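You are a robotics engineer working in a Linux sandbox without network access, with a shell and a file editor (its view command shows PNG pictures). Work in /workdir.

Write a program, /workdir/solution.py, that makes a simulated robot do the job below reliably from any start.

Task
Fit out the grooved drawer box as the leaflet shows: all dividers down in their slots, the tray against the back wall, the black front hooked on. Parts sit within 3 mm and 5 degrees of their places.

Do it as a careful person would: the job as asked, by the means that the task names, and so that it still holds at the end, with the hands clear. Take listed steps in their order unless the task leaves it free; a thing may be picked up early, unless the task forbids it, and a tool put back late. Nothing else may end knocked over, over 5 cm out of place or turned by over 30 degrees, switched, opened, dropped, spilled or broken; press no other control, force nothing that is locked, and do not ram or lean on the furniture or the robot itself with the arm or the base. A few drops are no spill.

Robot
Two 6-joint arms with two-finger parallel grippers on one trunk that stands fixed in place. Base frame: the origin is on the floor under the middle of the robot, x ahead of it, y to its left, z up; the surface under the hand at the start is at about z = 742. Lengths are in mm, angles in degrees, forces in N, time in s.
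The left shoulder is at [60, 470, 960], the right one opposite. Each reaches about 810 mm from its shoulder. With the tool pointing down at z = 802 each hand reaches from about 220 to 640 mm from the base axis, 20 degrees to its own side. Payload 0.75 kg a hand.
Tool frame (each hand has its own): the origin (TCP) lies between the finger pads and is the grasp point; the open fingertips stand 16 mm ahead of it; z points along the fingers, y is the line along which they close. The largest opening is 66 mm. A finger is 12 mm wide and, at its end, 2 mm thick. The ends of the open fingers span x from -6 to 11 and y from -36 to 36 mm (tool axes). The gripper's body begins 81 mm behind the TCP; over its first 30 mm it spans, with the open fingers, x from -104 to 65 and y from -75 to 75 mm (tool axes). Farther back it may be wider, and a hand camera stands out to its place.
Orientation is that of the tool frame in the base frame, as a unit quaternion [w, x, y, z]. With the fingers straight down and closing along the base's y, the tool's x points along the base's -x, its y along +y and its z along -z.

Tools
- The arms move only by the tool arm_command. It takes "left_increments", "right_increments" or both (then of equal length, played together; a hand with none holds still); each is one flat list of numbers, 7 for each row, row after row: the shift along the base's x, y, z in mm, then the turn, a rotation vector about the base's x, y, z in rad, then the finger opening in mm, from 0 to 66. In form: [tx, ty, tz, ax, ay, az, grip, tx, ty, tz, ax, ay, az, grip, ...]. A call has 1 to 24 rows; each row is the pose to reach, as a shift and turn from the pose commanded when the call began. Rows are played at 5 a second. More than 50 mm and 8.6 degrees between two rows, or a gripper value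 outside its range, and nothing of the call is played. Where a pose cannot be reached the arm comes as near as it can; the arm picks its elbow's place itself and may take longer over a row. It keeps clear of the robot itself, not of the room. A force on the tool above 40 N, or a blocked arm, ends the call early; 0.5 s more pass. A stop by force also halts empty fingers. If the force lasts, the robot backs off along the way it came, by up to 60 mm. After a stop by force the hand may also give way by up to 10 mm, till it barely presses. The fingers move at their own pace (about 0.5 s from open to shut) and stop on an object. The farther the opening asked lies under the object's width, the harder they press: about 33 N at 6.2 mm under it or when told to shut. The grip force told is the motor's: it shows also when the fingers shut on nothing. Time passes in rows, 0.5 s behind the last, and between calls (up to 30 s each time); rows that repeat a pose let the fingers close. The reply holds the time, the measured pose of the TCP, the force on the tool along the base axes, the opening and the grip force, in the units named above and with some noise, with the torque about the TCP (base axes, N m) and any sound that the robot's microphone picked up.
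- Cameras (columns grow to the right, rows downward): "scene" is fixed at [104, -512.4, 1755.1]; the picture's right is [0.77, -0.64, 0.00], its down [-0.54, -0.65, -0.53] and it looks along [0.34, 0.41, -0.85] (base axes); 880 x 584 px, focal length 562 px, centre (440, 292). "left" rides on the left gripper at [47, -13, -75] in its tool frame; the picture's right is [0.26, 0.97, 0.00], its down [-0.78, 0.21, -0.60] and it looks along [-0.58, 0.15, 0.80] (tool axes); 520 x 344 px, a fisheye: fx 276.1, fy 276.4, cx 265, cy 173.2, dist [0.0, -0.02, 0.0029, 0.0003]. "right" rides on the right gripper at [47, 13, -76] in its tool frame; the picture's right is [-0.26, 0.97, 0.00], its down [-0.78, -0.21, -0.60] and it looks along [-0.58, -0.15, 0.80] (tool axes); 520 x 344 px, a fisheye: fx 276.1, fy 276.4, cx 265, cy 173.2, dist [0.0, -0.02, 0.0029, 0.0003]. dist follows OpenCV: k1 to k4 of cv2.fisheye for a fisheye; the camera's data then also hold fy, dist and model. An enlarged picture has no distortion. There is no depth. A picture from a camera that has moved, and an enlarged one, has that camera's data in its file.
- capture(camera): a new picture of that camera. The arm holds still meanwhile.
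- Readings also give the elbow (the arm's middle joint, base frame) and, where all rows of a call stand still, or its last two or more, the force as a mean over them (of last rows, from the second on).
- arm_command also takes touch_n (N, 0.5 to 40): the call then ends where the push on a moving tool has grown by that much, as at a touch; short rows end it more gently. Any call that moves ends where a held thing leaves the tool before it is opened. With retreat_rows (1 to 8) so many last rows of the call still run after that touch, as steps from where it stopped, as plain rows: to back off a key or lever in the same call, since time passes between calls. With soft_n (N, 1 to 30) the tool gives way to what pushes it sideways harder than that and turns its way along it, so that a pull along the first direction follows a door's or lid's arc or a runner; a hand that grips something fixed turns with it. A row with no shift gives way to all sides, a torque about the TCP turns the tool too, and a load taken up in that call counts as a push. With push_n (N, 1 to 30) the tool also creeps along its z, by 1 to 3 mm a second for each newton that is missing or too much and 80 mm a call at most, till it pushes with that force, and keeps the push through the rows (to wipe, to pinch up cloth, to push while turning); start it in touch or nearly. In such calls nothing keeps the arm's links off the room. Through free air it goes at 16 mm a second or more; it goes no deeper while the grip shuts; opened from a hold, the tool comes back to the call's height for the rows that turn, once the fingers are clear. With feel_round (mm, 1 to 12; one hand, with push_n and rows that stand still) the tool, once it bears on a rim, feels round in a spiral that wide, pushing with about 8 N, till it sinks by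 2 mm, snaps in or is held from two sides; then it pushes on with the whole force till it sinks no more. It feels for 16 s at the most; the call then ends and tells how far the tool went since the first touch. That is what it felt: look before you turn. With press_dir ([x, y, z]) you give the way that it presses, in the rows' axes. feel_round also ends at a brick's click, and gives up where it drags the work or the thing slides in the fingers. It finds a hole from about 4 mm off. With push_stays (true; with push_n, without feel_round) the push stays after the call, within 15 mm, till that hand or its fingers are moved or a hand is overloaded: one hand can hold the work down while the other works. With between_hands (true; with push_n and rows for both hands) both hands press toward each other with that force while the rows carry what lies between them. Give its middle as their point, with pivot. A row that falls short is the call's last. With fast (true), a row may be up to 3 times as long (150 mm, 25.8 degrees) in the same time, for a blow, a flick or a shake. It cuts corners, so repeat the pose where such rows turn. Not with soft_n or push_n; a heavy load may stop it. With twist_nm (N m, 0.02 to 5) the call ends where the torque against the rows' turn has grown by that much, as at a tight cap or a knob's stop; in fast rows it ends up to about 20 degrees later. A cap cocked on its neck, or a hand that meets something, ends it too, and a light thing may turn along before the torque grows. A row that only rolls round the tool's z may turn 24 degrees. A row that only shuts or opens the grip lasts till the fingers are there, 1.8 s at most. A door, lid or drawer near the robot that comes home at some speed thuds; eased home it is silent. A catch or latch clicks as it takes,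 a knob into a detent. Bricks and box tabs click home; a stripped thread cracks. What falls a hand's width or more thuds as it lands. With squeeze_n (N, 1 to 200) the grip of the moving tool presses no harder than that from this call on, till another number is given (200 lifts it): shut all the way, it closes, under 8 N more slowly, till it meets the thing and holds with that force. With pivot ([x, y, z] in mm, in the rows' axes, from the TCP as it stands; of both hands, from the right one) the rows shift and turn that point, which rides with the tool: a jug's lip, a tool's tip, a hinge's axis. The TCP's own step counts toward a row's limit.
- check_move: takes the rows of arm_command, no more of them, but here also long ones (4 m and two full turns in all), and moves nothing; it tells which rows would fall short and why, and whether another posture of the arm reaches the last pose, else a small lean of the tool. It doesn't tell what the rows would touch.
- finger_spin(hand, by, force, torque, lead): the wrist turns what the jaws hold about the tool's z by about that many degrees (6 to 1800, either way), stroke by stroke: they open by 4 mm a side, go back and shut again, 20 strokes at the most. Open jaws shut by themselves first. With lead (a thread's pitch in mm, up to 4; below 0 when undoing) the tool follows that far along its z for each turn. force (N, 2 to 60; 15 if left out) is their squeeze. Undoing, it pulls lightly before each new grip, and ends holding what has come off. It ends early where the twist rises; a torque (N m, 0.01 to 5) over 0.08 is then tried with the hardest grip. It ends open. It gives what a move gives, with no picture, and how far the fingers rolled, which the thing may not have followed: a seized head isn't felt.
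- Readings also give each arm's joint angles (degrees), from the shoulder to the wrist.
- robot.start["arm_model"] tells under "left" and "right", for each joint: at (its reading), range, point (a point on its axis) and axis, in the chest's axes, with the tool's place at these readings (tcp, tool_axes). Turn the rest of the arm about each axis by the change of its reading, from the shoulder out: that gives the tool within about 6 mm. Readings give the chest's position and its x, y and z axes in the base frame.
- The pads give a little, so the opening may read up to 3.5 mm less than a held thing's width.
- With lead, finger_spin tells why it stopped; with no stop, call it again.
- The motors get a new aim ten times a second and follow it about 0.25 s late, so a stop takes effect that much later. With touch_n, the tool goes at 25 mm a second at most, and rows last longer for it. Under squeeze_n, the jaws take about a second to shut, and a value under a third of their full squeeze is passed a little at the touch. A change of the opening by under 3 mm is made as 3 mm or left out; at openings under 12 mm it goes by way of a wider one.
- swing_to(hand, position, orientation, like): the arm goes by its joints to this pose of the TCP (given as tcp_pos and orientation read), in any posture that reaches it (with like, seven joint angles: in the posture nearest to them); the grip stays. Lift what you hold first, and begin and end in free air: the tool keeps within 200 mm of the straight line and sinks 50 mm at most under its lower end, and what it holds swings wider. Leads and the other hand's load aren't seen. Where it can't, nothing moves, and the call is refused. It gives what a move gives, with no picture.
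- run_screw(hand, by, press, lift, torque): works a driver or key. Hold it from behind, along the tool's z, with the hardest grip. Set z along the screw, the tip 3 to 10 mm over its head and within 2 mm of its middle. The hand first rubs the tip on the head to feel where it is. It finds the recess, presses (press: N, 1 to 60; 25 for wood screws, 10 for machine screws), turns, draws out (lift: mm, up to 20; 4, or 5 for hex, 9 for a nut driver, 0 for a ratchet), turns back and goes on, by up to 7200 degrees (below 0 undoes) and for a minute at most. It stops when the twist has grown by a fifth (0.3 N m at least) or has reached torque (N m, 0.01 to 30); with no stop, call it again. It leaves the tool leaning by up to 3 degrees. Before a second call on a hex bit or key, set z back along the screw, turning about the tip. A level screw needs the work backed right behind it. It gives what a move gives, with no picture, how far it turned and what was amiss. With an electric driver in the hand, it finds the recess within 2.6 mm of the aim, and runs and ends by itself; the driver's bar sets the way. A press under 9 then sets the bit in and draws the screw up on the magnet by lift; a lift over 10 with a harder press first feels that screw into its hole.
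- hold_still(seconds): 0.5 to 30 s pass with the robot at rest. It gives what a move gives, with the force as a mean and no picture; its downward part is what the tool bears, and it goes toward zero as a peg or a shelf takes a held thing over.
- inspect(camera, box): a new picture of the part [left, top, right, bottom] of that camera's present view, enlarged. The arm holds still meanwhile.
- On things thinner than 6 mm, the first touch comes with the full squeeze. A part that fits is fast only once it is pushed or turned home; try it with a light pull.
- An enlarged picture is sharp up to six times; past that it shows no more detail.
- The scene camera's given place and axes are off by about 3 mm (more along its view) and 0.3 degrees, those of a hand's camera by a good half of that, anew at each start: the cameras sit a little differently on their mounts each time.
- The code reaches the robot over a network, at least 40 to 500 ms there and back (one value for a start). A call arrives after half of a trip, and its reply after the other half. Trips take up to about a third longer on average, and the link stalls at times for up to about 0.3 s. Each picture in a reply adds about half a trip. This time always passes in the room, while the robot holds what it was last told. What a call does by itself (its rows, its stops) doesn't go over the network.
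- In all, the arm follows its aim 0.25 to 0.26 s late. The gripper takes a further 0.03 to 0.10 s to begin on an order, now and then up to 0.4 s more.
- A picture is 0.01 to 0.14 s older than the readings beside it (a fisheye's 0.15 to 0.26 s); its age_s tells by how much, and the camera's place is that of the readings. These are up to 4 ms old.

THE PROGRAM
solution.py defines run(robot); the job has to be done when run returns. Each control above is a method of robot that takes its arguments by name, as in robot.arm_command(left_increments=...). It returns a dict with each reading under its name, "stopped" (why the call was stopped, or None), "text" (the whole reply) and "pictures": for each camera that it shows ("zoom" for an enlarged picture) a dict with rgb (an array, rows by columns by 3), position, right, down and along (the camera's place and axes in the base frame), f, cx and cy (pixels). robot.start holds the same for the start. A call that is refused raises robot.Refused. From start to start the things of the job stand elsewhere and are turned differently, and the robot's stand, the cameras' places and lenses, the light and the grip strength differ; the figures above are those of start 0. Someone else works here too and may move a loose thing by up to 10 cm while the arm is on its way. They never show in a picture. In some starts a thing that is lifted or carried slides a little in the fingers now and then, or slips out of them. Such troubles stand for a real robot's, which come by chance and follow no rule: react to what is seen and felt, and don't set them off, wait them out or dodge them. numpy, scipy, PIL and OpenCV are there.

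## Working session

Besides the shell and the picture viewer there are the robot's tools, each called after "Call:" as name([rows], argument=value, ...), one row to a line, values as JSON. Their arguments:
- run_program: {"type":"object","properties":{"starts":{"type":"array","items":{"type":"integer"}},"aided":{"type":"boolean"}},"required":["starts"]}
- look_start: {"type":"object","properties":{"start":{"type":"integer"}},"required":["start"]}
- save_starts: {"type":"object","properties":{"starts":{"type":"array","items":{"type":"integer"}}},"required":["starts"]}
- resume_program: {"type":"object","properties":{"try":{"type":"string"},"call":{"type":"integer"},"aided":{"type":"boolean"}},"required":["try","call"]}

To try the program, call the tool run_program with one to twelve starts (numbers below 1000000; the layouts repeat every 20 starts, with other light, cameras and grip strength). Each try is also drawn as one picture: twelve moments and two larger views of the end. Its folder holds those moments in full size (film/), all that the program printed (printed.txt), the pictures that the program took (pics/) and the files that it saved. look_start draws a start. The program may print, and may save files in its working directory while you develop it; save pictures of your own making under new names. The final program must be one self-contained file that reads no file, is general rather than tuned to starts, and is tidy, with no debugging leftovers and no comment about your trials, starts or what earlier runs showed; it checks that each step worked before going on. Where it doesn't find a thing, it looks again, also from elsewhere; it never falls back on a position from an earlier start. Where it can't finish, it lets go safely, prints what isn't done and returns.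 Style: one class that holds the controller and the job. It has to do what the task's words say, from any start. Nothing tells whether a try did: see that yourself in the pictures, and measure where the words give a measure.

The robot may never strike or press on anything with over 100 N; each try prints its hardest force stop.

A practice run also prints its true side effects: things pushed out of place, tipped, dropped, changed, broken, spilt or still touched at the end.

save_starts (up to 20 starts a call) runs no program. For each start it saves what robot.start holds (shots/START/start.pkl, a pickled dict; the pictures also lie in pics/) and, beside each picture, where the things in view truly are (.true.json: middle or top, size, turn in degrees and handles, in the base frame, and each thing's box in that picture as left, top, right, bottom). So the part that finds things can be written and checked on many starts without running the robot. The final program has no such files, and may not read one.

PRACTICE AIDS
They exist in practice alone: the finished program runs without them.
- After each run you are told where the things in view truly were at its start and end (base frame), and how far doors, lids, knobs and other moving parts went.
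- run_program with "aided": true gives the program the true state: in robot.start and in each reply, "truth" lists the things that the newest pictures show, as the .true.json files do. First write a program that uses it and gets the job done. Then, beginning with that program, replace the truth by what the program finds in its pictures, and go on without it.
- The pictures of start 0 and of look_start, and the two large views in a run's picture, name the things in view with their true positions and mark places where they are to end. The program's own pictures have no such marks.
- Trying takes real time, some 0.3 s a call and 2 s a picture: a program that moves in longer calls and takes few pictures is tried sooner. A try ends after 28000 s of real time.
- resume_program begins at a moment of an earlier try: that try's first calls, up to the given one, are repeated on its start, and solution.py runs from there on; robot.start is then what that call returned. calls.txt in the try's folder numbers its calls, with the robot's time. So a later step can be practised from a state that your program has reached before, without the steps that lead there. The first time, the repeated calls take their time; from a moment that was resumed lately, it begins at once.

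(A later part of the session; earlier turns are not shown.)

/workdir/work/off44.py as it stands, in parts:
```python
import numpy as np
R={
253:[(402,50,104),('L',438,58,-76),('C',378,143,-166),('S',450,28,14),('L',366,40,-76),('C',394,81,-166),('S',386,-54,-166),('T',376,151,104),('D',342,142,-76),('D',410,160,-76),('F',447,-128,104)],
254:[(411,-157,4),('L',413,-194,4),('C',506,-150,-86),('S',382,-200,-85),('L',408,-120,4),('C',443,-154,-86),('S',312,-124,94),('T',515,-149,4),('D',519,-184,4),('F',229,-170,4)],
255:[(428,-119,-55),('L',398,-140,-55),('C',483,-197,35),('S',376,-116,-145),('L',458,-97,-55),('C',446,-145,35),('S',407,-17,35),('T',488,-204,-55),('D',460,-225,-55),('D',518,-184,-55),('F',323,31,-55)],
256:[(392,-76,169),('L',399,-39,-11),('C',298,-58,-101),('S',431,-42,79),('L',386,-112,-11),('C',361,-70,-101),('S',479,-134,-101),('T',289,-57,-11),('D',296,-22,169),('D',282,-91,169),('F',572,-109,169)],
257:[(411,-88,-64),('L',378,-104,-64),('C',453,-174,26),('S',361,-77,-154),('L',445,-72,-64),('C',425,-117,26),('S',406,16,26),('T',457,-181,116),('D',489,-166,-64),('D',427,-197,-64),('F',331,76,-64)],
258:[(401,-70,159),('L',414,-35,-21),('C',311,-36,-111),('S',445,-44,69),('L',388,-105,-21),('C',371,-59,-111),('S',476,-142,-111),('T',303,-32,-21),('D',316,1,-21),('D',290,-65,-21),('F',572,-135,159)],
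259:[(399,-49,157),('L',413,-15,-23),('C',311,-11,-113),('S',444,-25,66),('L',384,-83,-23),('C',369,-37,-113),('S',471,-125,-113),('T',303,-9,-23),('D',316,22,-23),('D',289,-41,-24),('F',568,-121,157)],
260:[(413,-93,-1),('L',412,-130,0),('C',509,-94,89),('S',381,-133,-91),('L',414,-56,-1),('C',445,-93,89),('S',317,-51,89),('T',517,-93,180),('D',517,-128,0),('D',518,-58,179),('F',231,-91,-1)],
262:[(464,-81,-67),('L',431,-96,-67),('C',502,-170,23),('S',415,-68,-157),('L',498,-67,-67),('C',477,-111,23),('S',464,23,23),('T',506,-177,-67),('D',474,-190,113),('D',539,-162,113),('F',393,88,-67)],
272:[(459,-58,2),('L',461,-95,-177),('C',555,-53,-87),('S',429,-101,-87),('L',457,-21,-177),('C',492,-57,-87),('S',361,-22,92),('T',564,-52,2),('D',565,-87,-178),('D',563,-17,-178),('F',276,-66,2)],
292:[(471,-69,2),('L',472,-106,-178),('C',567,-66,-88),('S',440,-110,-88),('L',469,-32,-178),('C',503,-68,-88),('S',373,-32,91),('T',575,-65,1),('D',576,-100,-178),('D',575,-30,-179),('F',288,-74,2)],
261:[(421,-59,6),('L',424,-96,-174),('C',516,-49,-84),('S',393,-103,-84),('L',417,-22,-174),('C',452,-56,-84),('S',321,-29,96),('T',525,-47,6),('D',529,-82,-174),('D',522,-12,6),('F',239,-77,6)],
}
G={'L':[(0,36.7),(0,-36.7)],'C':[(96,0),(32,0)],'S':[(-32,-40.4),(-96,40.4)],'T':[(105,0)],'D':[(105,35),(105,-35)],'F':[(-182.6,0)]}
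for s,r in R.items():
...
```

```bash
cd /workdir/work; python3 - <<'E'
src=open('off44.py').read()
tail=src[src.index("G={"):]
head='''import numpy as np
R={
263:[(390,-39,167),('L',398,-2,-13),('C',297,-17,-103),('S',430,-6,77),('L',382,-75,-13),('C',359,-32,-103),('S',475,-99,-102),('T',288,-16,-13),('D',280,-50,-13),('D',295,18,-13),('F',569,-78,167)],
264:[(415,-45,162),('L',426,-10,-18),('C',324,-15,-108),('S',458,-17,72),('L',403,-81,-18),('C',385,-35,-108),('S',493,-114,-109),('T',315,-13,-18),('D',326,20,-18),('D',303,-47,-18),('F',588,-103,162)],
265:[(367,-69,103),('L',403,-61,-77),('C',345,24,-167),('S',413,-92,13),('L',330,-78,-77),('C',359,-38,-168),('S',348,-172,-168),('T',345,33,-77),('D',311,26,103),('D',379,42,-78),('F',407,-247,103)],
266:[(434,-41,-24),('L',419,-75,-24),('C',522,-80,66),('S',389,-65,-114),('L',449,-7,-24),('C',464,-54,66),('S',363,35,66),('T',530,-83,-24),('D',544,-51,156),('D',516,-115,157),('F',267,33,-24)],
267:[(381,-156,179),('L',383,-119,-1),('C',286,-154,-91),('S',415,-116,89),('L',382,-193,-1),('C',350,-155,-91),('S',477,-198,-91),('T',277,-153,-1),('D',277,-117,-1),('D',276,-187,-1),('F',564,-159,179)],
268:[(413,-78,-62),('L',381,-96,118),('C',458,-163,28),('S',362,-69,-152),('L',446,-60,118),('C',428,-107,28),('S',404,26,28),('T',462,-171,118),('D',494,-155,117),('D',431,-187,118),('F',329,84,-62)],
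269:[(401,-56,172),('L',406,-19,172),('C',306,-42,-98),('S',438,-20,82),('L',396,-92,172),('C',370,-51,-98),('S',491,-109,-98),('T',297,-40,-8),('D',302,-5,-8),('D',292,-74,-8),('F',582,-81,172)],
270:[(395,-62,166),('L',404,-26,166),('C',302,-39,76),('S',436,-30,76),('L',387,-98,166),('C',364,-55,76),('S',480,-124,-104),('T',294,-38,-14),('D',286,-71,-14),('D',302,-4,-14),('F',573,-106,166)],
271:[(400,-144,167),('L',409,-108,-13),('C',307,-122,-103),('S',441,-112,77),('L',392,-180,-13),('C',369,-137,-103),('S',485,-206,-104),('T',298,-119,-13),('D',291,-153,167),('D',307,-85,167),('F',579,-185,167)],
312:[(471,-69,2),('L',472,-106,-178),('C',567,-66,-88),('S',440,-111,-88),('L',470,-32,-178),('C',503,-68,-88),('S',373,-32,92),('T',575,-65,2),('D',576,-100,-178),('D',574,-31,-178),('F',288,-74,2)],
275:[(417,-103,-65),('L',384,-119,-64),('C',459,-190,26),('S',367,-92,-155),('L',451,-87,-64),('C',431,-132,26),('S',412,1,26),('T',462,-198,115),('D',493,-183,-65),('D',430,-213,-65),('F',338,62,-64)],
278:[(398,-74,159),('L',412,-39,-21),('C',309,-40,-111),('S',442,-48,69),('L',385,-108,-21),('C',368,-63,-111),('S',473,-146,-111),('T',301,-35,-21),('D',288,-67,-21),('D',314,-2,-21),('F',569,-140,159)],
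}
'''
exec(head+tail)
E
grep -n -i "force\|stop" ../runs/045_start267/calls.txt | grep -v "touch" | cut -c1-250 | head; head -5 ../runs/045_start267/calls.txt | cut -c1-250; md5sum main.py ../solution.py ../runs/045_start267/solution.py; grep -n "open(\|import \|truth\|^class \|^def run" ../solution.py
```

```text
263 L1.2 C1.4 S0.5 L0.2 C0.3 S0.2 T0.6 D0.5 D0.1 F0.9 maxturn 1
264 L0.5 C0.2 S0.4 L1.3 C0.4 S0.9 T0.8 D1.1 D2.0 F1.1 maxturn 1
265 L0.2 C1.4 S0.6 L1.6 C1.1 S0.6 T0.9 D0.9 D1.1 F0.5 maxturn 1
266 L0.5 C0.3 S0.6 L0.5 C0.7 S0.6 T0.4 D0.4 D0.4 F0.3 maxturn 1
267 L1.1 C1.0 S1.1 L1.9 C1.0 S1.3 T1.1 D1.4 D1.6 F1.5 maxturn 0
268 L1.1 C0.4 S0.7 L1.1 C0.7 S0.3 T0.2 D1.2 D0.3 F0.9 maxturn 1
269 L0.7 C0.1 S0.8 L0.4 C0.8 S1.2 T0.8 D1.2 D1.5 F1.4 maxturn 0
270 L0.5 C0.4 S0.5 L0.8 C0.6 S1.3 T1.3 D1.3 D1.1 F1.0 maxturn 0
271 L0.6 C0.5 S0.5 L0.6 C0.4 S1.1 T0.7 D1.4 D1.2 F1.9 maxturn 1
312 L0.4 C0.0 S0.7 L0.4 C0.0 S0.9 T1.2 D1.3 D0.9 F0.9 maxturn 0
275 L0.2 C0.8 S0.5 L0.9 C0.3 S0.1 T0.3 D0.8 D0.6 F0.4 maxturn 1
278 L1.0 C1.1 S0.5 L0.4 C0.7 S0.7 T1.0 D1.4 D1.5 F1.2 maxturn 0
1 0.9 s swing_to
2 6.3 s arm_command
3 11.7 s arm_command
4 14.7 s arm_command
5 15.6 s swing_to
df3bc67326af20c48c1cace18339384f  main.py
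df3bc67326af20c48c1cace18339384f  ../solution.py
df3bc67326af20c48c1cace18339384f  ../runs/045_start267/solution.py
7:from contextlib import suppress
8:from itertools import pairwise, product
9:from types import SimpleNamespace as Record
11:import cv2
12:import numpy as np
13:from scipy.linalg import block_diag
14:from scipy.sparse import coo_matrix
15:from scipy.sparse.csgraph import dijkstra
16:from scipy.spatial.transform import Rotation
805:class DrawerFitter:
2295:def run(robot):
```

View /workdir/runs/045_start267/film.png

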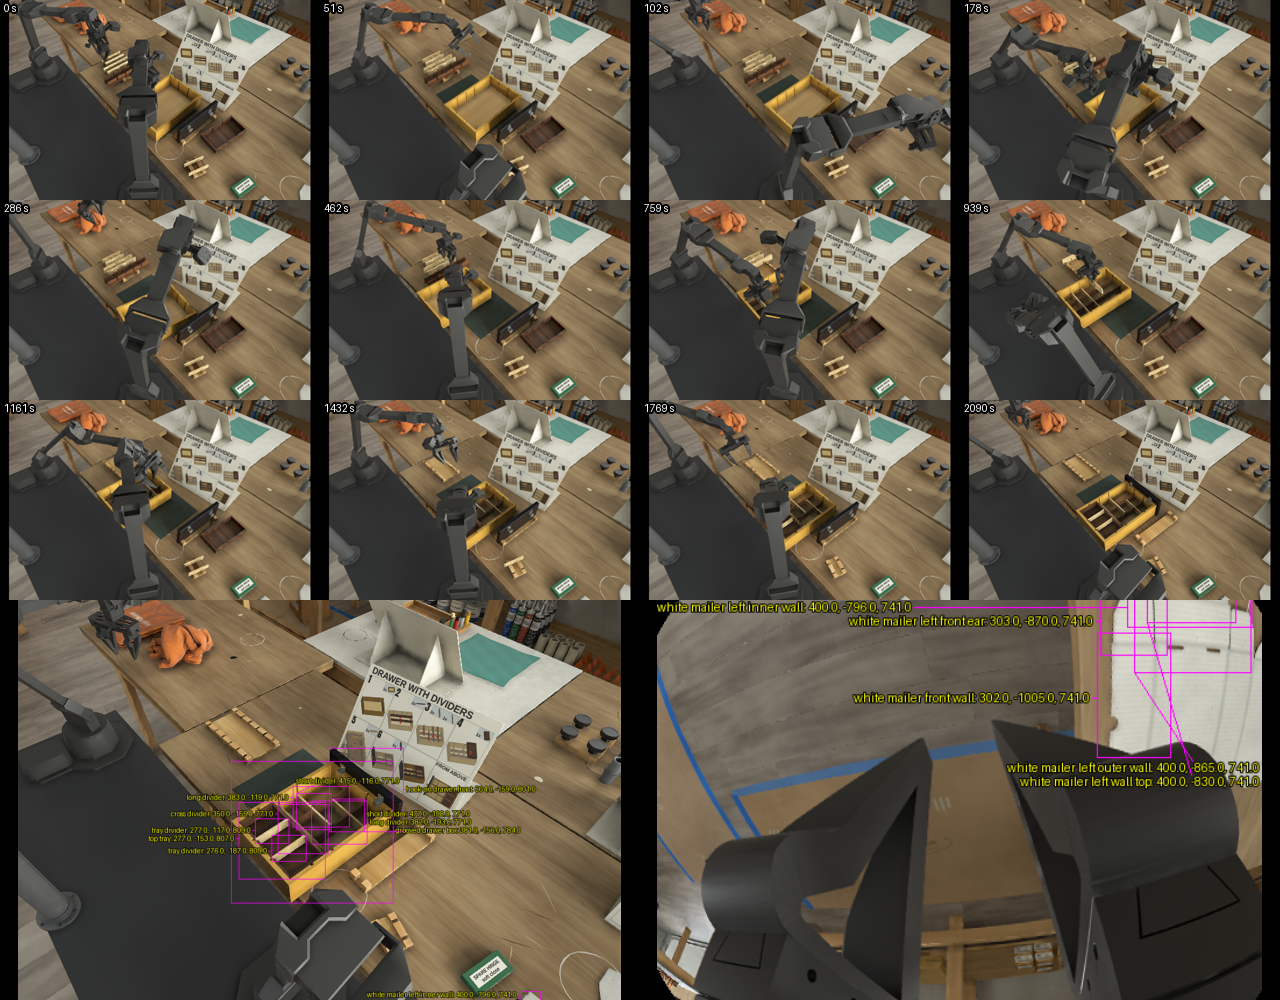

